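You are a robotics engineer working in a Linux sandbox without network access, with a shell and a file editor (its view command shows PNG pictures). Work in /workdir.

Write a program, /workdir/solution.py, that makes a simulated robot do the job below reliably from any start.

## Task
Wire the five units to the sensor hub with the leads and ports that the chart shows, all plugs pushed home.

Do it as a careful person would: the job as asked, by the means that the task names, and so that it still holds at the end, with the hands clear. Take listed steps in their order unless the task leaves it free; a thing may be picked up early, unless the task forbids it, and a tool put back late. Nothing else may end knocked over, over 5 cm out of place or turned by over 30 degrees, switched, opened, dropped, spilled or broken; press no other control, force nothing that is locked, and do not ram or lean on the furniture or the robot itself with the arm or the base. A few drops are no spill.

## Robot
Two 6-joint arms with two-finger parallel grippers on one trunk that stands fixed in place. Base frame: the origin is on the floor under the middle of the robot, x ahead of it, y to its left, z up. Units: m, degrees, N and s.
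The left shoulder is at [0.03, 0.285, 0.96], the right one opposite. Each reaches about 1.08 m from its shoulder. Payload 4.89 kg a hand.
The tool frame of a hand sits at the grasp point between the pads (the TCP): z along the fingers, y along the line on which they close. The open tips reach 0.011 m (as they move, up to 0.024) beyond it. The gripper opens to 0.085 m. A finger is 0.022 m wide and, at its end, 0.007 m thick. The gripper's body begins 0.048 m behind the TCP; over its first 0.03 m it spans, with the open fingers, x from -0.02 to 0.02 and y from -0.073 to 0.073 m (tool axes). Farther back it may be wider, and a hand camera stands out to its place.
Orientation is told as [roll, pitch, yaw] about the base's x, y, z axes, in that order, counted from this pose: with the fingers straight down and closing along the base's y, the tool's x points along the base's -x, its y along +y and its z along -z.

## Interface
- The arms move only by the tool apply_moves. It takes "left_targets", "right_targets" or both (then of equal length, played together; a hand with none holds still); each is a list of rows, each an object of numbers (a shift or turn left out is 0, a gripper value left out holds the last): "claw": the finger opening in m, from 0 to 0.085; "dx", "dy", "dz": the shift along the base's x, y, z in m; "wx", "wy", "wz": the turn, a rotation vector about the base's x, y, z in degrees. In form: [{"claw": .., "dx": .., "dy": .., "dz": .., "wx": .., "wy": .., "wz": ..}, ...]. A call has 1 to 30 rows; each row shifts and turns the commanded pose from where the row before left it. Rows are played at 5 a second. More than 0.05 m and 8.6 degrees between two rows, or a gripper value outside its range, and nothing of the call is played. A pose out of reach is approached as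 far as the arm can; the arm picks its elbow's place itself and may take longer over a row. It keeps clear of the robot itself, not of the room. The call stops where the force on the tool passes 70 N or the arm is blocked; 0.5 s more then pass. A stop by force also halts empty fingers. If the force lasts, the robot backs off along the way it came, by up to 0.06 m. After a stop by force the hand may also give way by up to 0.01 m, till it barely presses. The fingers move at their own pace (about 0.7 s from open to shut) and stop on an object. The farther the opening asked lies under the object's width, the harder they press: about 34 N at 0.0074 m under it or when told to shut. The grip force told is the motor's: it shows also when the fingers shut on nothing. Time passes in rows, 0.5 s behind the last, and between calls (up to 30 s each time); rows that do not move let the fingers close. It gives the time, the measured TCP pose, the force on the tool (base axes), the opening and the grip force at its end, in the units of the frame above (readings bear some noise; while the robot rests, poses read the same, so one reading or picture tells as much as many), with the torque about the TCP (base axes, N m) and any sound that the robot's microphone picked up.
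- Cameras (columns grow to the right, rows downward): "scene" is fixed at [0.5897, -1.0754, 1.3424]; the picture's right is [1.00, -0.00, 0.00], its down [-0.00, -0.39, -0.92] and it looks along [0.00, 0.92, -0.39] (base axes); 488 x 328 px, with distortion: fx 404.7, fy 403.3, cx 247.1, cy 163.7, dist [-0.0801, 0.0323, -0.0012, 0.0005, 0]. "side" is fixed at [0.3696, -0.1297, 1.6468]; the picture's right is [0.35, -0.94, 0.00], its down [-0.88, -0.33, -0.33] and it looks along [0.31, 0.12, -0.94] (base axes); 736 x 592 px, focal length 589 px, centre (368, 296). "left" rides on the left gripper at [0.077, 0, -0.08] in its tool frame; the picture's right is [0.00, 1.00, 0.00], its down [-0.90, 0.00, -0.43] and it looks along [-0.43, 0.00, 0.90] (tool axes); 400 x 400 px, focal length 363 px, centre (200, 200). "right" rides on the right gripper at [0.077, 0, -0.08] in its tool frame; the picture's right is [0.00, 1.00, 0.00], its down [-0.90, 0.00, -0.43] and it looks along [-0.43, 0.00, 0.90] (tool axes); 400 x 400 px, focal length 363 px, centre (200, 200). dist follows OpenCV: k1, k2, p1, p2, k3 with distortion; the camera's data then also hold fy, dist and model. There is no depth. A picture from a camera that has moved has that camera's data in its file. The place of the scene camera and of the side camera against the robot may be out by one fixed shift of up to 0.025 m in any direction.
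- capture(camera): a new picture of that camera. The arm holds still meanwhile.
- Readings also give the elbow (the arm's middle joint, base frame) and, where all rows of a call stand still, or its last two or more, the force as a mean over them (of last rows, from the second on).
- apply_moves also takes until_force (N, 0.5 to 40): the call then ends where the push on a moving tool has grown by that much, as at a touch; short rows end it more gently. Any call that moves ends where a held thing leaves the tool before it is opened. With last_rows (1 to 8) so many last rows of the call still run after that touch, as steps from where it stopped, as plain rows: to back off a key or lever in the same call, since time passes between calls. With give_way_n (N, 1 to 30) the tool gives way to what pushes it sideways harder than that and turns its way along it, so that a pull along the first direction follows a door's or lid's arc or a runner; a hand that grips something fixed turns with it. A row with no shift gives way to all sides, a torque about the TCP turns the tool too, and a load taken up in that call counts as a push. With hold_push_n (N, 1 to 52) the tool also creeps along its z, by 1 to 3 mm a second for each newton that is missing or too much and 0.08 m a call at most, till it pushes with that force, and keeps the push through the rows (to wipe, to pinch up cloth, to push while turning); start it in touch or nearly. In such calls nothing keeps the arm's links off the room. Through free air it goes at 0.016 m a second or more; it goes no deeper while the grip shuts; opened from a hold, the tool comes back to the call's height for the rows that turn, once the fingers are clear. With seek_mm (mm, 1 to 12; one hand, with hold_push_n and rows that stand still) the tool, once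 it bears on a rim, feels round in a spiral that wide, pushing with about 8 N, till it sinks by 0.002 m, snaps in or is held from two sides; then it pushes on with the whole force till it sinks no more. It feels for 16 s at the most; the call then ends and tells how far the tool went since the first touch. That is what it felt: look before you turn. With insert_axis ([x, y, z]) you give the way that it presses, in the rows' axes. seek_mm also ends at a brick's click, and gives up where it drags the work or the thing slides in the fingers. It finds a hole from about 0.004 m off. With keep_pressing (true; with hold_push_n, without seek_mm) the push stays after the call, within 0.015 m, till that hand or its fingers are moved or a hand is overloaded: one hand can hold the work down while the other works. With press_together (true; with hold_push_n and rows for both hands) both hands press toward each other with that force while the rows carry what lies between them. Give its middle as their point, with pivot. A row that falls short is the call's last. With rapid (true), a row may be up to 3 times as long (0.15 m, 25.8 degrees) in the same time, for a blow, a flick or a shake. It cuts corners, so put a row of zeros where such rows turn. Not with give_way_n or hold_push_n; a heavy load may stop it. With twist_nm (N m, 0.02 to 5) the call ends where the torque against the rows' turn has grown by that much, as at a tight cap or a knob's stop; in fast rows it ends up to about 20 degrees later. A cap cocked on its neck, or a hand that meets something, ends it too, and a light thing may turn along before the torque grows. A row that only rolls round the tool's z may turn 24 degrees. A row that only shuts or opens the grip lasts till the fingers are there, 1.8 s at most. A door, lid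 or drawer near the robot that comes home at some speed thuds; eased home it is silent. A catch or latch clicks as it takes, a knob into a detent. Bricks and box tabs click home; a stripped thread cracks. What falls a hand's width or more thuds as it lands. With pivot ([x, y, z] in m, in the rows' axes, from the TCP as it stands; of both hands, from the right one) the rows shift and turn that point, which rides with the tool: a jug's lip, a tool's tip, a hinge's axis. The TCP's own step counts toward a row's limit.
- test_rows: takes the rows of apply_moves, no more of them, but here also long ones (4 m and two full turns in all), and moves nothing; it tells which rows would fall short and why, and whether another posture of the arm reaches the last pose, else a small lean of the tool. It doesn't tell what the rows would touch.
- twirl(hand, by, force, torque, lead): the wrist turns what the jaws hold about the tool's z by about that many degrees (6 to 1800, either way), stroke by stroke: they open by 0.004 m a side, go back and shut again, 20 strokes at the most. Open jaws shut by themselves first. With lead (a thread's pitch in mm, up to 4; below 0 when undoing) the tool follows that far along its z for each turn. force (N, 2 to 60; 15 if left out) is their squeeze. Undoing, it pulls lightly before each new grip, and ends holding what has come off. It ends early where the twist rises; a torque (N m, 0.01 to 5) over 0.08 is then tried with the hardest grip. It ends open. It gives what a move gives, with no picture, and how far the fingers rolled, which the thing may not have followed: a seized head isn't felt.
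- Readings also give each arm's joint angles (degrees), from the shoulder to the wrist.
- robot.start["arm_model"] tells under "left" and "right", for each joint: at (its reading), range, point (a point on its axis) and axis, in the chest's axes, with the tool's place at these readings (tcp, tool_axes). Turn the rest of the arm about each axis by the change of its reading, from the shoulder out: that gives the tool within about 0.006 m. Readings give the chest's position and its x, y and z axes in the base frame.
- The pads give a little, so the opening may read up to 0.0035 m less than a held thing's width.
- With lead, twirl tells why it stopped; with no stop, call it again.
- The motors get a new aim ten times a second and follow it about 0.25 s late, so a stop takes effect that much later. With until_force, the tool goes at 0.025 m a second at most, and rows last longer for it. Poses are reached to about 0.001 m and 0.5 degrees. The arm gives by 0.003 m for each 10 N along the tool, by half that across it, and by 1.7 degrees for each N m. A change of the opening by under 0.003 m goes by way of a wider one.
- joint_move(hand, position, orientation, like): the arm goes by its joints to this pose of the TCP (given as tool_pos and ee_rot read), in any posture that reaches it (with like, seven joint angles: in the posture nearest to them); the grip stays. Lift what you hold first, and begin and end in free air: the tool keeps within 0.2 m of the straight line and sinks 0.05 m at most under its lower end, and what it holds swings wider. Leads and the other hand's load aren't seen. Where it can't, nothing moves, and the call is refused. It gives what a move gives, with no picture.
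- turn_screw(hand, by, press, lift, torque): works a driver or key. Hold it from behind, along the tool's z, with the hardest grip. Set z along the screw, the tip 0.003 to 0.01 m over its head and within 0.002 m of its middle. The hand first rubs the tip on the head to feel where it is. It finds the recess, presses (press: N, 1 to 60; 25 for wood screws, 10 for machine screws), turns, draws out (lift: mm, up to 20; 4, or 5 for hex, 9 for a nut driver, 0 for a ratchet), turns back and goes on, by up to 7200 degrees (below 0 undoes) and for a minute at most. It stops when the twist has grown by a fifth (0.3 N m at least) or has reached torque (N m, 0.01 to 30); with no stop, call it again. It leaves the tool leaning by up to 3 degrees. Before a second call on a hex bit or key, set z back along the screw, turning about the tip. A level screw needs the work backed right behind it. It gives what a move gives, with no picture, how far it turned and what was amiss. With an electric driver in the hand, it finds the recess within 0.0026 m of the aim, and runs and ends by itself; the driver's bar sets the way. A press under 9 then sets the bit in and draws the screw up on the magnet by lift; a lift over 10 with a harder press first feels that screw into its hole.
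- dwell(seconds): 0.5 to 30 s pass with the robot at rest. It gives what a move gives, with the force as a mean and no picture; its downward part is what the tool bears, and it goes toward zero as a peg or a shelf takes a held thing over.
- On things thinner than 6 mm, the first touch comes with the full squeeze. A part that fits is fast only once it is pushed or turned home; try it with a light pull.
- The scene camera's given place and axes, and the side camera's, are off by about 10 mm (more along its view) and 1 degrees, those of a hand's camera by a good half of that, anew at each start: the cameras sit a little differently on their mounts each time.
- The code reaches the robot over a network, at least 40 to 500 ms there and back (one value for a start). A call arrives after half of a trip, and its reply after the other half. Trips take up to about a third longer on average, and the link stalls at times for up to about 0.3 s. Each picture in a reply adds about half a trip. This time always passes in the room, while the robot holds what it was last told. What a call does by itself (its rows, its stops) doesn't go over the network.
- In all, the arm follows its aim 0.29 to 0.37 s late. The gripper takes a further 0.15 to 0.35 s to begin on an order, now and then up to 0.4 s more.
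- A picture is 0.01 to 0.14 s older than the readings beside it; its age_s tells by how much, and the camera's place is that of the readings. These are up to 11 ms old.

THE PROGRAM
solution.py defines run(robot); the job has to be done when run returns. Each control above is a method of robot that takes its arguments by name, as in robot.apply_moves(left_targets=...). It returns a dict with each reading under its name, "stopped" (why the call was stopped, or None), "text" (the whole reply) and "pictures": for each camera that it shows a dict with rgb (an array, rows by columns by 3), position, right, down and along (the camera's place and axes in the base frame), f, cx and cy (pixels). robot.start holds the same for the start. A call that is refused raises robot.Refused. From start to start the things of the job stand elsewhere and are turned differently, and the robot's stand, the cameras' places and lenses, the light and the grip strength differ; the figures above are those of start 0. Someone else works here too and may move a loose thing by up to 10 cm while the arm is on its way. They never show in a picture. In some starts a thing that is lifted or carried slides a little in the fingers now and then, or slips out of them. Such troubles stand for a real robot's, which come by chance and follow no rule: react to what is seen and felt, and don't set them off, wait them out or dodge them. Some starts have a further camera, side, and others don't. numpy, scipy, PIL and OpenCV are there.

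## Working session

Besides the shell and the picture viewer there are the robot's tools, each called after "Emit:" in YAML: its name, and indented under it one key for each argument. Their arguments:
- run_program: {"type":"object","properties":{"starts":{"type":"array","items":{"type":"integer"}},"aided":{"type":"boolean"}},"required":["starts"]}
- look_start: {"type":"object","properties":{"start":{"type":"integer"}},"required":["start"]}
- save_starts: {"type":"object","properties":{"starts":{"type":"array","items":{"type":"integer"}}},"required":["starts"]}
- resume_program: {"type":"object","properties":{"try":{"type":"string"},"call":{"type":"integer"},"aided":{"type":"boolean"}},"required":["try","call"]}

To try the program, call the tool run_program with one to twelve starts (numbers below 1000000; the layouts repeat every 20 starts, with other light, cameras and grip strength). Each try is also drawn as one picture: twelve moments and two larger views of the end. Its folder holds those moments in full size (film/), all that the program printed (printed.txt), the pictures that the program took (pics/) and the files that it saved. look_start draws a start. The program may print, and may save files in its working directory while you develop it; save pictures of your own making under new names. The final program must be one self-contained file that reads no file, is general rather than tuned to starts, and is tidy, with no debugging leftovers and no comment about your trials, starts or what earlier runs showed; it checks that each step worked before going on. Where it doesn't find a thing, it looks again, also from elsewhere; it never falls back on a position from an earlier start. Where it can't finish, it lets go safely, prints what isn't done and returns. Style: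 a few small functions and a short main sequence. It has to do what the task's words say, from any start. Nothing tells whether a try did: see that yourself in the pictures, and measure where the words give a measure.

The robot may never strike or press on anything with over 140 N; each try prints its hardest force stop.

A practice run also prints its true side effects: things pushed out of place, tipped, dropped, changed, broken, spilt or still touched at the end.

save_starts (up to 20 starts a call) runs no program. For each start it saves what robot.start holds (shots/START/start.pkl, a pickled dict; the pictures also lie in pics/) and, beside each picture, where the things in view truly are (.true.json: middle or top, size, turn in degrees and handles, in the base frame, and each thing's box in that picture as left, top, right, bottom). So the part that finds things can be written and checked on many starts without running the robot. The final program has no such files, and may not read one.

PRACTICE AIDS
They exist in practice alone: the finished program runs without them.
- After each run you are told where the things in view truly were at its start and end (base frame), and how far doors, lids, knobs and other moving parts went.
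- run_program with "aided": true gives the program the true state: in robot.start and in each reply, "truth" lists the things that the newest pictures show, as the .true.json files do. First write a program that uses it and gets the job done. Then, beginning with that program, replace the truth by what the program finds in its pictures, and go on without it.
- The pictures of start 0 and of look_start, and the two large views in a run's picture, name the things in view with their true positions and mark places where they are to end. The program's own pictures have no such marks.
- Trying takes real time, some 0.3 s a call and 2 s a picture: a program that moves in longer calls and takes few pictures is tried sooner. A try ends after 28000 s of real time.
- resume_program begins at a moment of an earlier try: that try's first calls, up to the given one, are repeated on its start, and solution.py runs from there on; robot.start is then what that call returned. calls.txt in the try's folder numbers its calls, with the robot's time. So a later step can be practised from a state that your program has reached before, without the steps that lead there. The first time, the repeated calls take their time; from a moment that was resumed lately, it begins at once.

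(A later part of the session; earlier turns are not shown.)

```bash
cd /workdir && cat src/c_see.py
```

```text
# ---------------------------------------------------------------- seeing leads and plugs

LEAD_HUES = ((-2, 0.3), (-72, 0.28), (-141, 0.17), (113, 0.22))     # against the mat, with the faintest tint of each


def label_leads(view, mat_tint):
    """For each pixel: 0 for the background, else the place of its colour in COLOURS, counted from 1."""
    tint = view.tint - np.float32(mat_tint)
    on_mat = (length(tint[..., :2]) < 0.05) & (tint[..., 2] > -0.7)
    if on_mat.mean() > 0.15:
        tint = tint - np.median(tint[on_mat], axis=0)
    red, blue, light = cv2.split(tint)
    labels = np.zeros(light.shape, np.uint8)
    for number, (hue, faintest) in enumerate(LEAD_HUES, 1):
        strength = np.hypot(red, blue) * (np.abs(wrap(heading(tint) - hue)) < 34) * (light > -2)
        labels[pieces(strength > np.maximum(0.42 * ndimage.maximum_filter(strength, 7), faintest)) > 0] = number
    pale = (red > 0.045) & (red < 0.2) & (blue > -0.03) & (blue < 0.13) & (light > -0.7)
    darkest = view.rgb.min(-1)
    around = cv2.medianBlur(darkest, 2 * int(0.025 * view.focal[0] / view.position[2]) + 1)
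    overexposed = (view.rgb.max(-1) > 240) & (blue > 0.045) & (darkest > 1.07 * around)
    labels[pieces((pale | overexposed) & ~ndimage.binary_dilation(labels > 0, iterations=2)) > 0] = 5
    return labels


def pieces(mask, least=12):
    """Numbers the connected pieces of a mask, leaving specks out."""
    numbers, _ = ndimage.label(mask, np.ones((3, 3)))
    return numbers * (np.bincount(numbers.ravel())[numbers] >= least)


def mended_mask(view, colour):
    """A lead's pixels, with the gaps filled where another lead crosses it."""
    own = view.mask(colour)
    size = 2 * int(0.006 * view.focal[0] / view.position[2]) + 1
    closed = cv2.morphologyEx(own, cv2.MORPH_CLOSE, cv2.getStructuringElement(cv2.MORPH_ELLIPSE, (size, size)))
    return closed * ndimage.binary_dilation((view.labels > 0) & (own == 0)) * (own == 0) + own


def ring(x, radius):
    angles = np.arange(12) * np.pi / 6
    return np.c_[np.full(12, x), radius * np.cos(angles), radius * np.sin(angles)]


def plug_parts():
    """The corner points of a plug's convex parts: its rounded body, its boot and a stub of cable."""
    bevel = np.array([d for d in itertools.product((0, 1), repeat=3) if any(d)])
    corner = np.array([0.011, 0.005, 0.005]) + 0.002 * bevel / length(bevel)[:, None]
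    body = np.concatenate([corner * signs for signs in itertools.product((-1, 1), repeat=3)])
    return body, np.r_[ring(-0.013, 0.0045), ring(-0.0235, 0.003)], np.r_[ring(-0.02, 0.002), ring(-0.032, 0.002)]


PLUG_PARTS = plug_parts()


def outline(view, pose):
    """Points of a plug (in its own frame) that lie on its outline in this view, with the outline's normals."""
    axes = rotation(*pose[3:])
    pixels = [view.project(pose[:3] + part @ axes.T).astype(np.float32) for part in PLUG_PARTS]
    hulls = [cv2.convexHull(p, returnPoints=False)[:, 0] for p in pixels]
    points, normals = [], []
    for k, (part, pixel, hull) in enumerate(zip(PLUG_PARTS, pixels, hulls)):
        ends = np.r_[hull, hull[0]]
        edges = np.diff(pixel[ends], axis=0)
        run = np.r_[0, np.cumsum(length(edges))]
        for at in np.arange(0, run[-1], 0.0012 * view.focal[0] / length(pose[:3] - view.position)):
            i = np.searchsorted(run, at, "right") - 1
            share = (at - run[i]) / (run[i + 1] - run[i])
            point = part[ends[i]] + share * (part[ends[i + 1]] - part[ends[i]])
            spot = tuple(map(float, pixel[ends[i]] + share * edges[i]))
            hidden = any(cv2.pointPolygonTest(pixels[j][hulls[j]], spot, False) > 0 for j in range(3) if j != k)
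            if not hidden and point[0] > -0.031:
                points.append(point)
                normals.append(edges[i, ::-1] * [1, -1] / length(edges[i]))
    return np.array(points), np.array(normals)


def fit_plug(view, image, pose, spans, steps, trust=0.0, gripped=False):
    """The pose near the given one whose outline has the most contrast in the image, and that contrast (0 to 1).

    The search spans and steps are along the plug's own x, y and z, and in yaw and pitch. Trust favours small
    changes. The flanks of a gripped plug are left out, since the fingers have edges of their own there.
    """
    points, normals = outline(view, pose)
    used = ~(gripped & (np.abs(points[:, 1]) > 0.0066))
    points, normals, change = points[used], normals[used], np.zeros(5)
    for spans, steps in ((spans, steps), (np.sign(spans) * steps, np.divide(steps, 3))):
        changes = change + grid(*[np.linspace(-s, s, 2 * round(s / d) + 1) for s, d in zip(spans, steps)]).reshape(-1, 5)
        poses = pose + np.c_[changes[:, :3] @ rotation(*pose[3:]).T, changes[:, 3:]]
        pixels = view.project(poses[:, None, :3] + points @ rotation(poses[:, 3], poses[:, 4]).transpose(0, 2, 1))
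        inner, outer = (cv2.remap(image, (pixels + side * normals).astype(np.float32), None, cv2.INTER_LINEAR,
                                  borderMode=cv2.BORDER_REPLICATE) for side in (-1.3, 1.3))
        step = length(np.atleast_3d(inner - outer))
        contrast = (step / (step + 0.25)).mean(1)
        best = np.argmax(contrast - trust * np.log1p(((changes / [0.003, 0.0015, 0.003, 7, 7]) ** 2).sum(1)))
        change = changes[best]
    return poses[best], contrast[best]


def lying_plug(view, colour, place, yaws):
    """The best fit of a plug that lies on the mat near a place with about one of these yaws, and its quality."""
    image = 0.25 * cv2.GaussianBlur(mended_mask(view, colour), (0, 0), 0.7)
    fits = [fit_plug(view, image, np.array([*place[:2], PLUG_WIDTH / 2, yaw, 0]),
                     (0.006, 0.003, 0, 14, 0), (0.0015, 0.0015, 1, 7, 1)) for yaw in yaws]
    pose, contrast = max(fits, key=lambda fit: fit[1])
    return pose, contrast / 0.5


def gripped_plug(view, pose):
    """The true pose of a plug between the fingers that is thought to have this pose, and the fit's contrast.

    One picture tells little about depth and pitch, so these are changed only where the plug has clearly slid.
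    """
    seen, contrast = fit_plug(view, view.tint * np.float32([3, 3, 1]), pose, (0.008, 0.0009, 0.01, 0, 27),
                              (0.0016, 0.0009, 0.0008, 1, 3), trust=0.025, gripped=True)
    shift, sight = (seen - pose)[:3], view.rays(view.project(pose[:3]))[0]
    if length(np.cross(shift, sight)) < 0.0025:
        seen[:3] -= (shift @ sight) * sight
    if abs(seen[4] - pose[4]) < 8:
        seen[4] = pose[4]
    return seen, contrast


def seated_plug(view, home):
    """The pose of the plug that sits in a port, about at its home, or None if the port is empty."""
    pose, contrast = fit_plug(view, view.tint * np.float32([3, 3, 1]), home, (0.009, 0.004, 0, 12, 0),
                              (0.001, 0.001, 1, 4, 1), trust=0.01)
    return pose if contrast > 0.45 else None


def labels_around(view, spot, along, across):
    """The labels on a patch of level ground that is laid out about a spot (x, y, z, yaw), and how far aside each is."""
    patch = grid(np.arange(*along, 0.001), np.arange(-across, across + 1e-6, 0.001), [0])[:, :, 0]
    return view.sample(view.labels, spot[:3] + patch @ spin(spot[3]).T, cv2.INTER_NEAREST), np.abs(patch[..., 1])


def clutter(view, colour, spot, along, width, opening):
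    """The area (mm2) of leads that lie where the fingers come down beside a thing of this width, or across it."""
    labels, aside = labels_around(view, spot, along, opening / 2 + 0.009)
    foreign = (labels != COLOURS.index(colour) + 1) & (labels != 5)     # highlights on the thing itself look white
    return ((labels > 0) & (foreign | (aside > width / 2 + 0.003))).sum()


def hemmed_in(view, colour, plugs):
    """Those of these plugs that have something lying close by."""
    return [plug for plug in plugs if clutter(view, colour, plug, (-0.022, 0.015), PLUG_WIDTH, NARROW) > 30]


def run_up(view, colour, pose):
    """How far ahead of a plug the fingers should come down, to slide back onto it; None if it is hemmed in.

    A long slide needs a clear way, since raking a plugged cable that far would pull its plug out.
    """
    beyond, _ = labels_around(view, pose, (0.018, 0.04), 0.008)
    if (beyond == COLOURS.index(colour) + 1).any(1).mean() > 0.8:       # its own cable runs along over it
        return None
    if clutter(view, colour, pose, (-0.018, 0.009), PLUG_WIDTH, NARROW) <= 20:
        return 0.0
    aheads = [a for a in np.arange(0.005, 0.056, 0.005)
              if a < 0.026 or clutter(view, colour, pose, (0.02, a + 0.009), PLUG_WIDTH, NARROW) <= 20]
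    costs = [clutter(view, colour, pose, (a - 0.026, a + 0.009), PLUG_WIDTH, NARROW) + 400 * a for a in aheads]
    ahead = aheads[np.argmin(costs)]
    return ahead if min(costs) < 115 and pose[0] + ahead * np.cos(np.radians(pose[3])) < -0.06 else None


def along_cable(points, start):
    """How far along a cable each of its points lies from the start at the least, going straight on at crossings."""
    steps, direct = points[:, None, :3] - points[:, :3], length(points[:, :2] - start[:2])
    askew = (np.abs(wrap(2 * (heading(steps) - points[:, 3]))) > 50) & (length(steps) > 0.003)
    costs = (length(steps) + (askew | askew.T) + 1e-6) * (length(steps) < 0.05)     # a whole 1 for each sidestep
    along = dijkstra(costs, indices=np.argmin(direct)) + direct.min()
    return np.maximum(np.nan_to_num(along, posinf=0) % 1, direct)


def still_there(view, colour, spot):
    labels, _ = labels_around(view, spot, (-0.008, 0.008), 0.003)
    return (labels == COLOURS.index(colour) + 1).any(1).mean() > 0.5


class Bench:
    """What is known of the workplace: the ports, the chart's wiring, the mat, and which ports are filled."""

    def __init__(self, hand):
        self.hand, self.filled, self.last_seen = hand, set(), dict.fromkeys(COLOURS, np.zeros(3))
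        self.pinched, self.missed = ({colour: [] for colour in COLOURS} for _ in range(2))
        find_row(hand)
        self.ports, tints, hub = survey_row(hand)
        self.wiring = read_chart(hand, tints, hub)
        self.measure_mat([hand.look_from(*self.vantage(y)) for y in MAT_HALVES])

    def measure_mat(self, views):
        """Finds the mat's tint and its corners."""
        xs, ys = np.arange(-0.4, 0, 0.004), np.arange(-0.5, 0.45, 0.004)
        ground = grid(xs, ys, [0])[:, :, 0]
        tints = np.array([view.sample(view.tint, ground, outside=np.nan) for view in views])
        middle = (xs[:, None] > -0.25) & (np.abs(ys) < 0.2)
        self.mat_tint = np.nanmedian(tints[:, middle], (0, 1))
        mat = (length((tints - self.mat_tint)[..., :2]) < 0.055).any(0)
        xs, ys = xs[mat[:, np.abs(ys) < 0.2].mean(1) > 0.5], ys[mat[xs > -0.25].mean(0) > 0.5]
        self.corners = np.array([[xs.min(), ys.min()], [0, ys.max()]])

    def margin(self, places):
        """How far places lie inside the mat's edges and the row."""
        return np.minimum(places[..., :2] - self.corners[0], self.corners[1] - places[..., :2]).min(-1)

    def home(self, port):
        """The pose of a plug that is pushed home in a port."""
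        return np.r_[self.ports[port] - PLUG_HALF_LENGTH * AHEAD, 0, 0]

    def missing(self, colour):
        return [port for port in self.wiring[colour] if port not in self.filled]

    def anchors(self, colour):
        return [self.ports[port] for port in self.wiring[colour] if port in self.filled]

    def unfinished(self):
        return [colour for colour in self.wiring if self.missing(colour)]

    def vantage(self, y):
        return np.array([-0.23, y, 0.45]), (0, -10, 0)

    def picture(self, *pose):
        """A labelled picture, from the given camera place, attitude and finger opening, or from where the hand is."""
        view = self.hand.look_from(*pose) if pose else self.hand.picture()
        view.labels = label_leads(view, self.mat_tint)
        return view

    def look_down(self, place, yaw):
        """A picture from straight above, in which what is over a place hides it, however high it hangs."""
        return self.picture(np.array([*place[:2], 0.34]), (yaw, -6, 0), NARROW)

    def spots(self, view, mask):
        """The places just above the mat that these pixels show."""
        rays = view.rays(np.argwhere(mask)[:, ::-1])
        places = view.position + rays * (0.003 - view.position[2]) / rays[:, 2:]
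        return places[self.margin(places) > 0.006]

    def locate(self, views, colour):
        spots = np.concatenate([self.spots(view, view.mask(colour)) for view in views])
        if len(spots) > 100:
            self.last_seen[colour] = spots.mean(0)

    def side_of(self, colour, plug):
        """1 if a plug ends the left leg of its lead, as the plug points, and -1 if the right one."""
        return np.sign((plug[:3] - self.last_seen[colour]) @ spin(plug[3]) @ LEFT)

    def others(self, view, colour):
        """A search tree of the places where the other leads lie."""
        return cKDTree(np.r_[self.spots(view, (view.labels > 0) & (view.mask(colour) == 0)), [[1, 0, 0]]])

    def cable(self, view, colour):
        """Points along the middle of a lead's cable, as rows of (x, y, z, yaw)."""
        spots, points = self.spots(view, view.mask(colour)), []
        for near in cKDTree(spots).query_ball_point(spots[::4], 0.009):
            spread, axes = np.linalg.eigh(np.cov(spots[near].T, bias=True))
            if spread[2] > 0.004 ** 2 and spread[1] < 0.0024 ** 2:
                points.append([*spots[near].mean(0), heading(axes[:, 2])])
        return np.reshape(points, (-1, 4))

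    def pinch_opening(self, view, colour, point):
        """The opening at which the fingers can take a cable here, or infinity if they can't.

        Two cables that lie together must never be pinched, since one may be driven under a fingertip. A wider
        opening is only for the bend of a loop that stands on edge, where one leg runs high above the other.
        """
        if self.margin(point) < 0.016 or not clears_row(point[:3], (wrap(2 * point[3]) / 2, 0, 0)):
            return np.inf
        labels, _ = labels_around(view, point, (-0.024, 0.025), SLIT / 2)
        single = (labels[8:-8] == COLOURS.index(colour) + 1).sum(1).max() < 7.5
        foreign = (labels > 0) & (labels < 5) & (labels != COLOURS.index(colour) + 1)
        underneath = foreign[:12].any() and foreign[-12:].any()
        bend = not (labels[:6].any() and labels[-6:].any() or self.anchors(colour))
        for opening, allowed in ((SLIT, single and not underneath), (2 * SLIT, bend)):
            if allowed and clutter(view, colour, point, (-0.013, 0.014), opening - 0.011, opening) < 3:
                return opening
        return np.inf

    def within_mat(self, goals, insets):
        """The nearest places to these goals that lie that far inside the mat's edges."""
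        insets = np.reshape(insets, (-1, 1))
        return np.c_[np.clip(goals[:, :2], self.corners[0] + insets, self.corners[1] - insets), goals[:, 2]]

    def within_tether(self, colour, cable, goals):
        """How near to their goals the points of a cable can be taken without pulling at its plugged end."""
        for anchor in self.anchors(colour):
            boot = np.array([anchor[0] - PLUG_REACH, anchor[1], goals[0, 2]])
            slack = 0.9 * along_cable(cable, boot)
            goals = boot + (goals - boot) * np.minimum(slack / length(goals - boot), 1)[:, None]
            goals[slack < 0.08] = np.nan
        return goals

    def overlap(self, view, colour):
        """Whether a lead touches another loose one, and the area of its least piece if that one lies across it."""
        mat = np.zeros(view.labels.shape, np.uint8)
        corners = grid(*self.corners.T, [0]).reshape(-1, 3)
        cv2.fillConvexPoly(mat, cv2.convexHull(view.project(corners).astype(np.int32)), 1)
        masks = {c: pieces(view.mask(c) * mat, 45) > 0 for c in COLOURS}
        own, nothing = masks.pop(colour), np.zeros(mat.shape, bool)
        others, wired = (sum((masks[c] for c in masks if bool(self.missing(c)) == loose), nothing) for loose in (True, False))
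        own = pieces(own | ndimage.binary_dilation(own, iterations=5) & ndimage.binary_dilation(wired, iterations=2))
        areas = [(own == k).sum() for k in set(own[ndimage.binary_dilation(others, iterations=4)]) - {0}]
        return len(areas) > 0, min(areas) if len(areas) > 1 else np.inf

    def loose_plugs(self, view, colour):
        """The poses of this colour's plugs that lie on the mat, the best fit first."""
        ground = grid(*[np.arange(low, high, 0.002) for low, high in self.corners.T], [0.008])[:, :, 0]
        bulk = ndimage.gaussian_filter(view.sample(mended_mask(view, colour), ground), 2.5) * (self.margin(ground) > 0.004)
        fits = []
        while bulk.max() > 0.58 and len(fits) < 10:
            place = ground.reshape(-1, 3)[bulk.argmax()]
            fits.append(lying_plug(view, colour, place, range(0, 360, 30)))
            bulk[length(ground - place) < 0.014] = 0
        taken = [anchor - out * AHEAD for anchor in self.anchors(colour) for out in (PLUG_HALF_LENGTH, 2 * PLUG_HALF_LENGTH)]
        plugs = []
        for pose, quality in sorted(fits, key=lambda fit: -fit[1]):
            if quality > 0.55 and all(length(view.project(pose[:3]) - view.project(p[:3])) > 10 for p in taken + plugs):
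                plugs.append(pose)
        return np.reshape(plugs, (-1, 5))[:len(self.missing(colour))]

    def search(self, colour):
        """Looks over the mat till this lead's loose plugs are in view. Gives the best view and those plugs."""
        found = []
        for y in (None, *MAT_HALVES, None):
            view = self.picture(*self.vantage(self.last_seen[colour][1] if y is None else y))
            found.append((view, self.loose_plugs(view, colour)))
            self.locate([view], colour)
            if len(found[-1][1]) >= len(self.missing(colour)):
                break
        return max(found, key=lambda pair: (len(pair[1]), len(self.spots(pair[0], pair[0].mask(colour)))))
```

```bash
cd /workdir && cat src/d_act.py
```

```text
# ---------------------------------------------------------------- handling leads and plugs

GRIPPER = np.array([(x, side * y, z) for side in (-1, 1) for x, y, z in [
    (-0.011, 0.02, 0), (0.011, 0.02, 0), (-0.022, 0.073, -0.07), (0.022, 0.073, -0.07),
    (-0.04, 0.06, -0.12), (0.11, 0.045, -0.1)]])        # outer corners, from between the fingertips


def clears_row(tips, attitude):
    return (tips + GRIPPER @ tool_axes(attitude).T)[:, 0].max() < -0.003


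def tool_place(tips, attitude):
    """Where the TCP is when the point between the fingertips is at this place."""
    return tips - FINGERTIP * tool_axes(attitude)[:, 2]


def hover(bench, colour, spot, tool, attitude, opening):
    """Brings the hand over the tool place, and tells whether the thing to be gripped is still at its spot."""
    hand = bench.hand
    hand.move(hand.position, attitude=attitude, claw=opening)
    above = np.array([*tool[:2], max(hand.position[2], tool[2] + 0.05)])
    arrived = hand.move(above, tool + 0.05 * UP, attitude=attitude)
    return arrived and still_there(bench.picture(), colour, spot)


def let_go(hand):
    """Opens the fingers just enough, and takes them straight up."""
    hand.grip(float(np.clip(hand.opening, NARROW, WIDE)))
    hand.move(hand.position + 0.07 * UP, step=0.02)


def facing(plugs):
    return heading((rotation(plugs[:, 3]) @ AHEAD).sum(0) + 0.2 * (len(plugs) - 1) * AHEAD)


def open_place(bench, view, colour, plugs, staying):
    """Where else loose plugs had best lie, moved as one: the place of their middle and the turn about it."""
    middle = plugs[:, :3].mean(0)
    goals = grid(OPEN_X + np.arange(-0.03, 0.05, 0.01), middle[1] + np.arange(-0.2, 0.2, 0.01), [middle[2]],
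                 np.arange(-120, 121, 10)).reshape(-1, 4)
    missing = bench.missing(colour)
    turns = goals[:, 3] - wrap(facing(plugs), untwisted_yaw(bench, colour))
    places = goals[:, None, :3] + (plugs[:, :3] - middle) @ rotation(turns).transpose(0, 2, 1)
    travel, nose = middle - goals[:, :3], rotation(goals[:, 3]) @ AHEAD
    costs = [np.maximum(0.06 - bench.others(view, colour).query(places)[0], 0).max(1) / 0.012,
             np.maximum(0.05 - bench.margin(np.hstack([places, places - 0.05 * nose[:, None]])), 0).max(1) / 0.003,
             np.abs(places[..., 0] - OPEN_X).max(1) / 0.025, length(travel) / 0.08,
             np.maximum(0.04 - length(travel), 0) / 0.008]
    trailing = length(travel - length(travel)[:, None] * nose) / 0.02
    if len(missing) == 1:       # the cable has to reach, curling toward the empty port
        span = goals[:, :3] - bench.anchors(colour)[0]
        costs += [np.maximum(length(span) - 0.225, 0) / 0.005,
                  (goals[:, 3] - wrap(heading(span), 1.5 * untwisted_yaw(bench, colour)) / 2) / 25]
    elif len(staying):          # one leg is drawn back, on its own side of the plug that stays
        outward = bench.side_of(colour, plugs[0]) * spin(plugs[0, 3]) @ LEFT
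        costs += [trailing, turns / 15, np.maximum(0.04 - (goals[:, :3] - staying[0, :3]) @ outward, 0) / 0.007]
    else:                       # the plugs trail behind the hand, and one of them should end before its port
        costs += [trailing, goals[:, 3] / 50,
                  np.minimum(np.abs(places[..., 1].max(1) - bench.ports[missing[0], 1]),
                             np.abs(places[..., 1].min(1) - bench.ports[missing[1], 1]) + 0.03) / 0.06]
    best = np.argmin(np.square(costs).sum(0))
    return goals[best, :3], np.clip(turns[best], -90, 90)


def untwisted_yaw(bench, colour):
    """The middle of the yaws from which a loose plug is turned to the row without looping its cable."""
    left, right = bench.wiring[colour]
    return 120 * ((right in bench.filled) - (left in bench.filled))


def take_cable(bench, colour, pinch, yaw):
    """Pinches the cable lightly where it lies, and tells whether it is between the fingers."""
    hand, attitude, opening = bench.hand, (yaw, 0, 0), pinch[4]
    down = tool_place(pinch[:3] * [1, 1, 0], attitude)
    if not hover(bench, colour, pinch, down, attitude, opening):
        return False
    if hand.move(down + 0.006 * UP, step=0.005, until_force=4):
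        hand.move(down - 0.002 * UP, step=0.0015, until_force=3)
    if hand.position[2] - down[2] > 0.002:
        return False
    hand.move(hand.position + (0.0005 + 0.1 * (opening - SLIT)) * UP)      # the fingertips advance as they shut
    hand.grip(0.0065)
    if hand.squeeze < 3:        # two legs side by side are held already, and must not be crushed together
        hand.grip(0.002)
    return hand.squeeze > 1.5 and hand.opening < 0.01


def pull_cable(hand, end, turn):
    """Pulls the pinched cable to a place, then opens and turns half way back, so that it is not left hooked."""
    yaw = hand.attitude[0]
    hand.move(hand.position + 0.012 * UP, step=0.006)
    hand.move(np.array([*end[:2], hand.position[2]]), attitude=(yaw + turn, 0, 0), step=0.01, until_force=3.5)
    hand.grip(2 * SLIT)
    hand.move(hand.position + 0.005 * UP, attitude=((yaw + hand.attitude[0]) / 2, 0, 0))


def visits(earlier, places):
    """How many of the earlier places lie close to each of these."""
    return sum(length(places[..., :2] - place[:2]) < 0.02 for place in earlier)


def best_pinch(bench, view, colour, points, costs):
    """The point of least cost at which the fingers can take the cable, as (x, y, z, yaw, opening), or None."""
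    openings = np.array([bench.pinch_opening(view, colour, point) for point in points])
    costs = costs + 3 * openings
    return np.c_[points, openings][np.nanargmin(costs)] if np.isfinite(costs).any() else None


def drag(bench, view, colour, cable, plugs, goal, turn, keep_off=0.04):
    """Drags a lead by this stretch of its cable, so that these plugs are turned and their middle comes to the goal.

    Only the bend of a loop is ever taken past the bench's edge, and only while both plugs stay well inside it.
    """
    hand = bench.hand
    reach = length(cable[:, None, :3] - plugs[:, :3]).min(1)
    goals = goal + (cable[:, :3] - plugs[:, :3].mean(0)) @ spin(turn).T
    ends = bench.within_tether(colour, cable, bench.within_mat(goals, 0.04 if len(plugs) == 1 else 0.11 - reach))
    tail = plugs[0, :3] - keep_off * spin(plugs[0, 3]) @ AHEAD
    costs = (along_cable(cable, tail) if len(plugs) == 1 else -reach) + length(goals - ends)
    costs += 0.04 * visits(bench.pinched[colour], cable)
    costs[reach < keep_off] = np.inf
    rough = best_pinch(bench, view, colour, cable, costs)
    bench.pinched[colour].append(plugs[0] if rough is None else rough)
    if rough is None:
        return
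    yaw = wrap(2 * rough[3], 2 * hand.middle_yaw(rough) - turn) / 2
    close = bench.look_down(rough, yaw)
    points, tree = bench.cable(close, colour), cKDTree(cable[:, :3])
    offsets, allowed = length(points[:, :3] - rough[:3]), np.isfinite(costs[tree.query(points[:, :3])[1]])
    pinch = best_pinch(bench, close, colour, points, np.where(allowed & (offsets < 0.04), offsets, np.inf))
    if pinch is not None:
        if take_cable(bench, colour, pinch, wrap(2 * pinch[3], 2 * yaw) / 2):
            pull_cable(hand, ends[tree.query(pinch[:3])[1]], turn)
            bench.last_seen[colour] = goal
        let_go(hand)


def haul_in(bench, view, colour, cable, plugs):
    """For a plug that is not seen lying on the mat: drags the last of its cable that is seen toward the middle."""
    start = [*bench.anchors(colour), *plugs, bench.last_seen[colour]][0]
    end = cable[np.argmax(along_cable(cable, start))]
    goal = end[:3] + 0.11 * spin(heading(OPEN_X * AHEAD - end[:3])) @ AHEAD
    drag(bench, view, colour, cable, end[None], np.maximum(goal, [OPEN_X, -1, 0]), 0, keep_off=0)


def drag_clear(bench, view, colour, plugs):
    """Drags a lead's loose plugs into the open: both together at first, and then singly, so that they can't jam."""
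    cable, all_seen = bench.cable(view, colour), len(plugs) == len(bench.missing(colour))
    moved = np.ones(len(plugs), bool)
    if all_seen and bench.pinched[colour]:
        choice = sorted(hemmed_in(view, colour, plugs) or plugs, key=lambda plug: plug[1])
        moved = (plugs == choice[len(bench.pinched[colour]) % len(choice)]).all(1)
        reach = length(cable[:, None, :3] - plugs[:, :3])
        cable = cable[reach[:, moved.argmax()] < reach.min(1) + 0.01]       # that plug's own leg
    if len(cable) and all_seen:
        drag(bench, view, colour, cable, plugs[moved], *open_place(bench, view, colour, plugs[moved], plugs[~moved]))
    elif len(cable):
        haul_in(bench, view, colour, cable, plugs)


class Hold:
    """How a plug sits between the fingers: its middle in the tool frame, and the tool's tilt at which it is level."""

    def __init__(self, hand, pose):
        self.hand = hand
        self.update(pose)

    def update(self, pose):
        self.offset = (pose[:3] - self.hand.position) @ tool_axes(self.hand.attitude)
        self.level_tilt = self.hand.attitude[1] - pose[4]

    def pose(self):
        yaw, tilt, _ = attitude = self.hand.attitude
        return np.r_[self.hand.position + tool_axes(attitude) @ self.offset, yaw, tilt - self.level_tilt]

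    def carry(self, *places, yaw=0.0, **options):
        """Takes the plug's middle through these places. Tells whether it got there and is still held."""
        attitude = (yaw, np.clip(self.level_tilt, TILT - 6, TILT + 15), 0)
        self.hand.move(*(np.array(places) - tool_axes(attitude) @ self.offset), attitude=attitude, **options)
        return not self.hand.reply["stopped"] and holds_plug(self.hand)

    def lay_down(self, x, y, yaw):
        """Draws the plug back from the row and lays it on the mat."""
        pose, rest = self.pose(), np.array([x, y, PLUG_WIDTH / 2 + 0.002])
        self.carry(pose[:3] - 0.02 * AHEAD, yaw=pose[3], step=0.005)
        self.carry(rest + 0.06 * UP, yaw=yaw, step=0.01, until_force=4)
        self.carry(np.r_[self.pose()[:2], rest[2]], yaw=self.pose()[3], step=0.005, until_force=4)

    def recheck(self):
        """Looks how the plug sits by now. Tells whether it can be pushed home like that."""
        seen, contrast = gripped_plug(self.hand.picture(), self.pose())
        self.update(seen)
        ahead, _, above = (seen[:3] - self.hand.position - FINGERTIP * tool_axes(self.hand.attitude)[:, 2]) @ rotation(*seen[3:])
        return contrast > 0.45 and abs(self.level_tilt - TILT - 4) < 15 and -0.001 < ahead < 0.012 and -0.003 < above < 0.014


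def holds_plug(hand):
    return abs(hand.opening - PLUG_WIDTH) < 0.002


def take_plug(bench, colour, pose, ahead):
    """Grips a plug from above. Gives the hold, or None if the plug was not there or the way was blocked.

    Fingers that come down ahead of it slide back onto it, over cables that lie flat, and push other things aside.
    """
    hand, attitude = bench.hand, (pose[3], TILT, 0)
    down = tool_place(pose[:3] + spin(pose[3]) @ [-0.004, 0, 0.0003 if ahead else -0.002], attitude)
    way = [down + ahead * spin(pose[3]) @ AHEAD, down] if ahead else [down]
    if hover(bench, colour, pose, way[0], attitude, NARROW):
        if all(hand.move(place, attitude=attitude, step=0.005, until_force=5) for place in way):
            hand.grip(PLUG_WIDTH - 0.0075)
            if holds_plug(hand):
                hold = Hold(hand, pose)
                hold.offset[1] = 0
                return hold
    let_go(hand)
    return None


def push_home(hold, home):
    """Pushes the held plug into its port, feeling for the hole if need be. Tells whether it went all the way."""
    hand = hold.hand
    hand.sounds = hand.sounds.replace("snap", "")
    hand.move(hand.position + (home[0] + 0.008 - hold.pose()[0]) * AHEAD, step=0.004, until_force=17)
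    if "snap" not in hand.sounds and holds_plug(hand):
        hand.play([{}] * 5, hold_push_n=17, seek_mm=4, insert_axis=(spin(hand.yaw) @ AHEAD).tolist())
        hand.move(hand.position - 0.0001 * length(hand.force) * AHEAD)
    return "snap" in hand.sounds and home[0] - hold.pose()[0] < 0.004


def insert(bench, hold, port):
    """Takes the held plug to a port and pushes it home. Tells whether that worked."""
    home = bench.home(port)
    before = home[:3] - (PIN_LENGTH + 0.005) * AHEAD
    if not hold.carry(np.array([-0.055, home[1], CARRY_HEIGHT]), step=0.02):
        return False
    for _ in range(3):
        if not (hold.carry(before - 0.008 * AHEAD, step=0.01) and hold.recheck() and hold.carry(before, step=0.004)):
            return False
        if push_home(hold, home):
            return True
    return False


def within_grasp(bench, colour, rough):
    """From a close look, the exact pose of a loose plug and the fingers' run-up to it; None if it can't be taken."""
    yaw = wrap(rough[3], untwisted_yaw(bench, colour))
    if not bench.hand.can_turn_to(rough, yaw):
        yaw = wrap(yaw, bench.hand.middle_yaw(rough))
    if bench.hand.can_turn_to(rough, yaw) and clears_row(rough[:3], (yaw, TILT, 0)):
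        view = bench.look_down(rough, yaw)
        pose, quality = lying_plug(view, colour, rough, [yaw])
        ahead = run_up(view, colour, pose)
        if quality > 0.5 and ahead is not None and clears_row(pose[:3] + ahead * spin(yaw) @ AHEAD, (yaw, TILT, 0)):
            return pose, ahead
    return None


def connect(bench, colour, pose, ahead, port):
    """Picks a loose plug up and plugs it into a port, or else lays it down. Tells whether it was picked up."""
    hold = take_plug(bench, colour, pose, ahead)
    if hold:
        if hold.carry(np.array([*pose[:2], CARRY_HEIGHT]), yaw=pose[3], step=0.02) and insert(bench, hold, port):
            bench.filled.add(port)
        elif holds_plug(bench.hand):
            hold.lay_down(min(pose[0], LOOPS_X - 0.02), pose[1], pose[3])
        let_go(bench.hand)
    else:
        bench.missed[colour].append(pose)
    return bool(hold)


def start_over(bench, colour):
    """For a half-wired lead that is stuck: pulls its plug out again and draws the lead by it into the open."""
    port, = bench.filled & set(bench.wiring[colour])
    hold = take_plug(bench, colour, bench.home(port), 0)
    if hold:
        side = 1 if port == bench.wiring[colour][1] else -1
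        hold.lay_down(OPEN_X - 0.03, np.clip(bench.ports[port, 1] + 0.25 * side, *bench.corners[:, 1] * 0.7), 80 * side)
        let_go(bench.hand)
        inspect_ports(bench)


def pairings(bench, colour, plugs):
    """Which loose plug goes to which empty port without crossing the cable, the least disturbing choice first."""
    ports = bench.missing(colour)
    if len(plugs) < 2:
        return [(plug, ports[0 if bench.side_of(colour, plug) > 0 else -1]) for plug in plugs]
    behind = plugs[:, :3] - 0.07 * rotation(plugs[:, 3]) @ AHEAD
    plugs = plugs[np.argsort(-behind @ spin(facing(plugs)) @ LEFT)]
    spans = [length(bench.ports[ports[k]] - plugs[1 - k, :3]) for k in (0, 1)]
    return list(zip(plugs, ports))[::1 if spans[0] < spans[1] + 0.04 else -1]


def connect_one(bench, colour, plugs, may_push):
    """Connects one of the loose plugs, one that lies free if there is any. Tells whether one was picked up."""
    crowded = []
    for plug, port in pairings(bench, colour, plugs):
        grasp = within_grasp(bench, colour, plug)
        if grasp and grasp[1] == 0:
            return connect(bench, colour, *grasp, port)
        if grasp and may_push and not visits(bench.missed[colour], plug):
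            crowded.append((*grasp, port))
    return bool(crowded) and connect(bench, colour, *min(crowded, key=lambda choice: choice[1]))


def wire_lead(bench, colour, may_wait):
    """Plugs both ends of a lead in, dragging it into the open as needed. It may wait while another lies on it."""
    drags, stuck = 0, False
    for _ in range(10):
        view, plugs = bench.search(colour)
        loose, covered = not bench.anchors(colour), np.isfinite(bench.overlap(view, colour)[1])
        waits = covered and may_wait
        if "pop" in bench.hand.sounds or stuck and (drags >= 3 or waits):
            return
        awkward = len(plugs) < 2 or (hemmed_in(view, colour, plugs) if drags else plugs[:, 0].max() > LOOPS_X)
        if stuck or loose and awkward and drags < 3 and not covered:
            drag_clear(bench, view, colour, plugs)
            drags, stuck = drags + 1, False
        else:
            stuck = not connect_one(bench, colour, plugs, may_push=not waits and (drags >= 2 or not loose))
        if not bench.missing(colour):
            return


def press_in(bench, colour, pose, home):
    """Grips a plug that has been tugged part of the way out of its port, and pushes it home again."""
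    hold = take_plug(bench, colour, pose, 0)
    if hold:
        hold.carry(np.r_[pose[0], home[1:3]], step=0.002, until_force=8)
        hold.carry(home[:3] + 0.008 * AHEAD, step=0.004, until_force=17)
        let_go(bench.hand)


def is_home(bench, colour, port):
    """Looks whether a port holds its plug all the way in, and presses that in if need be."""
    home = bench.home(port)
    for gap, may_press in ((0.0011, True), (0.002, True), (0.003, False)):
        pose = seated_plug(bench.picture(np.array([-0.14, 0.8 * home[1], 0.27]), (0, 5, 0)), home)
        if pose is None or home[0] - pose[0] < gap:
            return pose is not None
        if may_press:
            press_in(bench, colour, pose, home)
    return False


def inspect_ports(bench):
    """Checks every port that should be filled, once more if a plug is heard to come out meanwhile."""
    colours = {port: colour for colour, ports in bench.wiring.items() for port in ports}
    for _ in range(3):
        bench.hand.sounds = ""
        bench.filled = {port for port in sorted(bench.filled) if is_home(bench, colours[port], port)}
        if "pop" not in bench.hand.sounds:
            return


def next_lead(bench, turns):
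    """The lead to work on after those that have had their turns.

    Half-wired leads come first, then those near the front edge, then those that lie on or under another, the upper
    one first, and then the rest from left to right. A lead that gives trouble makes way for the others.
    """
    colours = [colour for colour in bench.unfinished() if [colour] != turns[-1:]] or bench.unfinished()
    if len(colours) == 1:
        return colours[0]
    views = [bench.picture(*bench.vantage(y)) for y in MAT_HALVES]

    def rank(colour):
        bench.locate(views, colour)
        touches, free_end = bench.overlap(max(views, key=lambda view: len(bench.spots(view, view.mask(colour)))), colour)
        return (turns.count(colour) // 2, not bench.anchors(colour), bench.last_seen[colour][0] > OPEN_X - 0.005,
                not touches, -free_end, bench.wiring[colour])

    return min(colours, key=rank)


def wire_all(bench):
    """Works on lead after lead, and looks at the ports whenever all seem filled or a plug was heard to come out."""
    turns = []
    while len(turns) < 24 and any(turns.count(colour) < 10 for colour in bench.unfinished()):
        colour = next_lead(bench, turns)
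        wire_lead(bench, colour, may_wait=colour not in turns)
        turns.append(colour)
        if not bench.unfinished() or "pop" in bench.hand.sounds:
            inspect_ports(bench)
        if turns.count(colour) % 3 == 0 and len(bench.missing(colour)) == 1:
            start_over(bench, colour)


def run(robot):
    hand = Hand(robot)
    try:
        park_left_arm(robot)
        bench = Bench(hand)
        wire_all(bench)
        hand.move(np.array([OPEN_X, 0, 0.35]))
        if bench.unfinished():
            print("Not done: these leads are not plugged in at both ends:", ", ".join(bench.unfinished()))
    except (Failed, robot.Refused) as reason:
        let_go(hand)
        print("Not done: the wiring is unfinished, since", reason)
```

```bash
cd /workdir && cat src/z_dev.py && cat summ.py && ls runs | tail -30 && python3 summ.py 019_start173 | head -30
```

```text
# ==== development logging only
import pickle as _pk, traceback as _tb, time as _time
np.set_printoptions(precision=4, suppress=True, linewidth=200, floatmode='maxprec')
_f = open('log.txt', 'w'); _S = dict(n=0, depth=0, hand=None, views=[], bench=None)
def _log(*a): print('  ' * _S['depth'] + ' '.join(str(x) for x in a), file=_f, flush=True)
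def _fmt(x):
    if isinstance(x, View): return f"V{getattr(x, 'n', '')}"
    if isinstance(x, (Bench, Hand, Hold)) or callable(x): return type(x).__name__[0]
    if isinstance(x, np.ndarray): return str(np.round(x.astype(float), 4).tolist()) if x.size < 16 else f'arr{x.shape}'
    if isinstance(x, (float, np.floating)): return f'{x:.4g}'
    if isinstance(x, (list, tuple)): return '(' + ' '.join(_fmt(y) for y in x) + ')'
    return str(x)
def _wrap(owner, name, enter=True, args=True):
    f = owner[name] if isinstance(owner, dict) else getattr(owner, name)
    def g(*a, **k):
        A = ' '.join(_fmt(x) for x in a) if args else ''
        if enter: _log(f"[{_S['hand'].reply['t']:.0f}s c{_S['n']}] {name}", A); _S['depth'] += 1
        try: r = f(*a, **k)
        finally: _S['depth'] -= enter
        _log('=' if enter else f'{name} {A} =', _fmt(r)); return r
    if isinstance(owner, dict): owner[name] = g
    else: setattr(owner, name, g)
_G = globals()
for _n in 'wire_lead start_over press_in connect drag haul_in pull_cable take_cable take_plug insert push_home inspect_ports'.split(): _wrap(_G, _n)
for _n in 'open_place still_there seated_plug hemmed_in gripped_plug next_lead run_up within_grasp'.split(): _wrap(_G, _n, False)
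for _n in 'read_chart match_row'.split(): _wrap(_G, _n, False, False)
_wrap(Bench, 'search', False); _wrap(Bench, 'overlap', False); _wrap(Hold, 'recheck', False)
_lp = lying_plug
def lying_plug(*a):
    r = _lp(*a); _log('lying', _fmt(a[0]), _fmt(r)); return r
_pic = Hand.picture
def _picture(self):
    v = _pic(self); v.n = _S['n']
    _S['views'].append(dict(n=v.n, position=v.position, axes=v.axes, focal=v.focal, centre=v.centre, tool=self.position, att=self.attitude, frame=(self.origin, self.yaw), t=self.reply['t']))
    return v
Hand.picture = _picture
_mv = Hand.move
def _move(self, *p, **k):
    ok = _mv(self, *p, **k); r = self.reply
    if self.position[2] < 0.13 and self.yaw or not ok:
        _log(f"mv c{_S['n']} to", _fmt(p[-1]), 'err', np.round((self.position - p[-1]) * 1000, 1), 'att', np.round(self.attitude, 1), 'F', np.round(self.force, 1), 'op', self.opening, r.get('heard', ''), (r['stopped'] or '')[:90])
    return ok
Hand.move = _move
_gr = Hand.grip
def _grip(self, o):
    _gr(self, o); r = self.reply; _log(f"grip c{_S['n']}", round(o, 4), '->', self.opening, r['right_gripper_force'], 'F', np.round(self.force, 1), r.get('heard', ''), (r['stopped'] or '')[:90])
Hand.grip = _grip
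_hi = Hand.__init__
def _hinit(self, robot): _hi(self, robot); _S['hand'] = self
Hand.__init__ = _hinit
_bi = Bench.__init__
def _binit(self, hand):
    _S['bench'] = self; _bi(self, hand)
    _log('frame', hand.origin, hand.yaw, 'mount', hand.mount_error, 'ports', self.ports.T * 1000, 'mat', self.mat_tint, self.corners.ravel(), self.last_seen)
Bench.__init__ = _binit
class _Robot:
    def __init__(s, r): s.r = r; s.start = r.start; s.Refused = r.Refused
    def __getattr__(s, name):
        def g(**k):
            _S['n'] += 1; r = getattr(s.r, name)(**k)
            if 'seek_mm' in k: _log('seek', r.get('heard', ''), r['stopped'], r['text'][-200:].replace('\n', ' '))
            elif r.get('heard') and name != 'capture' and r['heard'] != 'snap': _log('HEARD', r['heard'], f"c{_S['n']}")
            return r
        return g
_run = run
def run(robot):
    try: _run(_Robot(robot))
    except Exception: _log(_tb.format_exc()); print('CRASH', _tb.format_exc()[-300:])
    b = _S['bench']; _log('END', _S['hand'].reply['t'], _S['n'], b and b.filled)
    _pk.dump(dict(views=_S['views'], bench=b and {k: v for k, v in vars(b).items() if k != 'hand'}, mount=_S['hand'].mount_error, origin=_S['hand'].origin, yaw=_S['hand'].yaw), open('log.pkl', 'wb'))
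import sys,re,glob
def summ(d):
    L=open(d+'/log.txt').read().split('\n'); out=[]; 
    for i,l in enumerate(L):
        s=l.strip()
        m=re.match(r'\[(\d+)s c(\d+)\] (\w+) (.*)',s)
        if m:
            t,c,n,a=m.groups()
            if n=='wire_lead': out.append(f'| {a.split()[1].upper()}:')
            elif n=='connect': out.append(f'C{a.split()[-1]}@{c}'+('' if a.split()[-2][-1]==']' or float(a.split()[-2])==0 else f'+{float(a.split()[-2])*1000:.0f}'))
            elif n in('pull_out','drag'): out.append(f'P@{c}')
            elif n=='inspect_ports': out.append(f'| INSPECT@{c}')
            elif n=='push_home': out.append('h')
            elif n=='take_cable': out.append('t')
            elif n not in('insert','take_plug','pull_cable'): out.append(n+'@'+c)
        elif s.startswith('clutter'):
            v=int(s.split()[-1]); 
            if v>8: out.append(f'clut{v}')
        elif s.startswith('within_grasp'):
            if s.endswith('None'): out.append('NOGRASP')
            elif not s.endswith(' 0)'): out.append('crowded')
        elif s.startswith('= False') : out.append('F'+str((len(l)-len(s))//2))
        elif s.startswith('still_there') and s.endswith('False'): out.append('GONE')
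        elif s.startswith('recheck') and s.endswith('False'): out.append('BADHOLD')
        elif s.startswith('seek'): out.append('SEEK')
        elif s.startswith('far_end'): out.append('FAREND')
        elif s.startswith('HEARD'): out.append(s)
        elif s.startswith('seating'):
            g,c=map(float,s.split('= (')[1].strip(')').split()); out.append(f'{g*1000:.1f}/{c:.2f}')
        elif s.startswith('seated_plug'):
            h,r=s.split(' = '); out.append('EMPTY' if r=='None' else '%.1f/0.88'%((eval(h[h.index('['):])[0]-eval(r)[0])*1000))
        elif s.startswith('search'):
            out.append('s%d'%s.split('=')[1].count('0.007,'))
        elif s.startswith('mv') and 'stopped' in s and 'changed by as much' not in s: out.append('STOP:'+s[s.index('stopped'):][:80])
        elif s.startswith('mv') and 'stopped' not in s:
            e=[float(x) for x in s.split('err [')[1].split(']')[0].split()]
            if max(map(abs,e))>5: out.append('S')
        elif s.startswith('END'): out.append('END %s n=%d'%(s.split()[1],s.count('int64')))
        elif s.startswith(('Traceback','NOTE')): out.append(s)
    print(d[5:],re.sub(r'( -?[01]\.[0-9]/0\.[6-9][0-9]){3,}',' ok',' '.join(out)).replace(' s2',' ').replace('  ',' ').replace('/0.88','')[:1500])
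for a in sys.argv[1:]:
    for d in sorted(glob.glob(f'runs/{a}*')): summ(d)
016_start79
016_start82
016_start85
016_start94
016_start97
017_start100
017_start104
017_start105
017_start107
017_start109
017_start112
017_start113
017_start118
017_start129
017_start133
017_start149
017_start153
018_start107
019_start101
019_start120
019_start124
019_start127
019_start132
019_start138
019_start169
019_start173
019_start189
019_start193
019_start209
019_start213
019_start173 | YELLOW: P@45 t C2@66 h s1 C7@84 h | GREEN: C0@106 F1 | RED: C1@124 h s1 crowded s1 | GREEN: C0@151 h s1 S NOGRASP s1 P@171 s1 S NOGRASP s1 P@178 s1 S NOGRASP s1 P@185 s1 S NOGRASP s1 | RED: s1 NOGRASP s1 P@203 t s1 C5@225 h | BLUE: P@246 t C8@266 h s1 C4@283 h | WHITE: S P@303 t C9@323 h s1 C6@340 h | GREEN: s1 S NOGRASP s1 P@361 t HEARD pop c379 s1 | INSPECT@380 EMPTY ok | GREEN: P@400 S t C0@421 h s1 C3@438 h | INSPECT@452 ok END 833.8 n=10
```

```bash
cd /workdir && grep -n -A22 "c106\] connect" runs/019_start173/log.txt | cut -c1-220; echo ----; grep -n -B3 -A14 "\] connect B green" runs/019_start193/log.txt | head -5; python3 summ.py 019_start193 019_start132 019_start189
```

```text
118:  [195s c106] connect B green [-0.1597, 0.197, 0.007, 37.0, 0.0] 0 0
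119-    [195s c106] take_plug B green [-0.1597, 0.197, 0.007, 37.0, 0.0] 0
120-      mv c109 to [-0.1678, 0.1909, 0.0777] err [-1.6 -0.6  1.2] att [37.2 15.1 -0.1] F [ 0.8  0.7 -0.1] op 0.0229  
121-      still_there V110 green [-0.1597, 0.197, 0.007, 37.0, 0.0] = True
122-      mv c111 to [-0.1678, 0.1909, 0.0277] err [ 1.8 -0.  -1.5] att [37.2 15.1 -0.1] F [-0.5  0.5  0.4] op 0.0233  stopped in row 14 (right hand): the force on the tool changed by as much as was asked; the
123-      grip c112 0.0233 -> 0.0228 0.0 F [ 0.9 -0.2  0.8]  
124-      mv c113 to [-0.166, 0.1909, 0.0962] err [-0.  -0.1  0.1] att [37.2 15.1 -0.1] F [ 0.6 -0.3  0.1] op 0.0228  
125-    = None
126-  = False
127-  lying V115 ([-0.1237, 0.151, 0.007, 30.0, 0.0] 0.89)
128-  lying V115 ([-0.1595, 0.1977, 0.007, 37.0, 0.0] 0.902)
129-  lying V115 ([-0.1283, 0.149, 0.007, 32.3333, 0.0] 0.6727)
130-  lying V115 ([-0.164, 0.1946, 0.007, 37.0, 0.0] 0.6466)
131-  search B green = (V115 [[-0.1595, 0.1977, 0.007, 37.0, 0.0], [-0.1237, 0.151, 0.007, 30.0, 0.0]])
132-  overlap B V115 green = (True 420)
133-= None
134-overlap B V120 blue = (False inf)
135-overlap B V117 red = (True 201)
136-overlap B V120 white = (False inf)
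137-next_lead B (yellow green) = red
138-[218s c120] wire_lead B red
139-  lying V122 ([-0.1197, 0.0544, 0.007, 323.0, 0.0] 0.912)
140-  lying V122 ([-0.105, 0.1035, 0.007, -14.0, 0.0] 0.8996)
----
111-  lying V111 ([-0.159, 0.1971, 0.007, 37.0, 0.0] 0.9181)
112-  run_up V111 green [-0.159, 0.1971, 0.007, 37.0, 0.0] = 0
113-  within_grasp B green [-0.1587, 0.1968, 0.007, 37.0, 0.0] = ([-0.159, 0.1971, 0.007, 37.0, 0.0] 0)
114:  [244s c111] connect B green [-0.159, 0.1971, 0.007, 37.0, 0.0] 0 0
115-    [244s c111] take_plug B green [-0.159, 0.1971, 0.007, 37.0, 0.0] 0
019_start193 | YELLOW: P@45 t C7@68 h s1 C2@88 h | GREEN: C0@111 h s1 S C3@131 h | RED: P@154 t C1@174 F1 P@182 t C1@203 h s1 C5@222 h | BLUE: P@242 t C8@262 h s1 C4@282 h | WHITE: S P@298 t C9@319 h s1 C6@339 h | INSPECT@354 ok END 835.2 n=10
019_start132 | WHITE: crowded NOGRASP | GREEN: P@53 t P@71 t C0@91 h s1 crowded C3@108+5 h | WHITE: crowded NOGRASP P@134 t C6@154 h s1 C9@171 h | RED: P@190 t C1@210 h s1 C5@227 h | YELLOW: P@246 t C2@266 h s1 C7@283 h | BLUE: P@298 t C8@318 F1 P@326 t P@344 t C8@364 h s1 C4@381 h | INSPECT@394 ok END 805.8 n=10
019_start189 | GREEN: P@41 t C0@62 h s1 C3@81 h | YELLOW: P@100 t C2@121 h s1 C7@140 BADHOLD F2 s1 C7@158 h | BLUE: S C8@180 h s1 S C4@198 h | RED: P@218 t s3 C1@239 h s1 C5@256 h | WHITE: P@272 t C9@293 h s1 C6@310 h | INSPECT@323 ok END 632.4 n=10
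```

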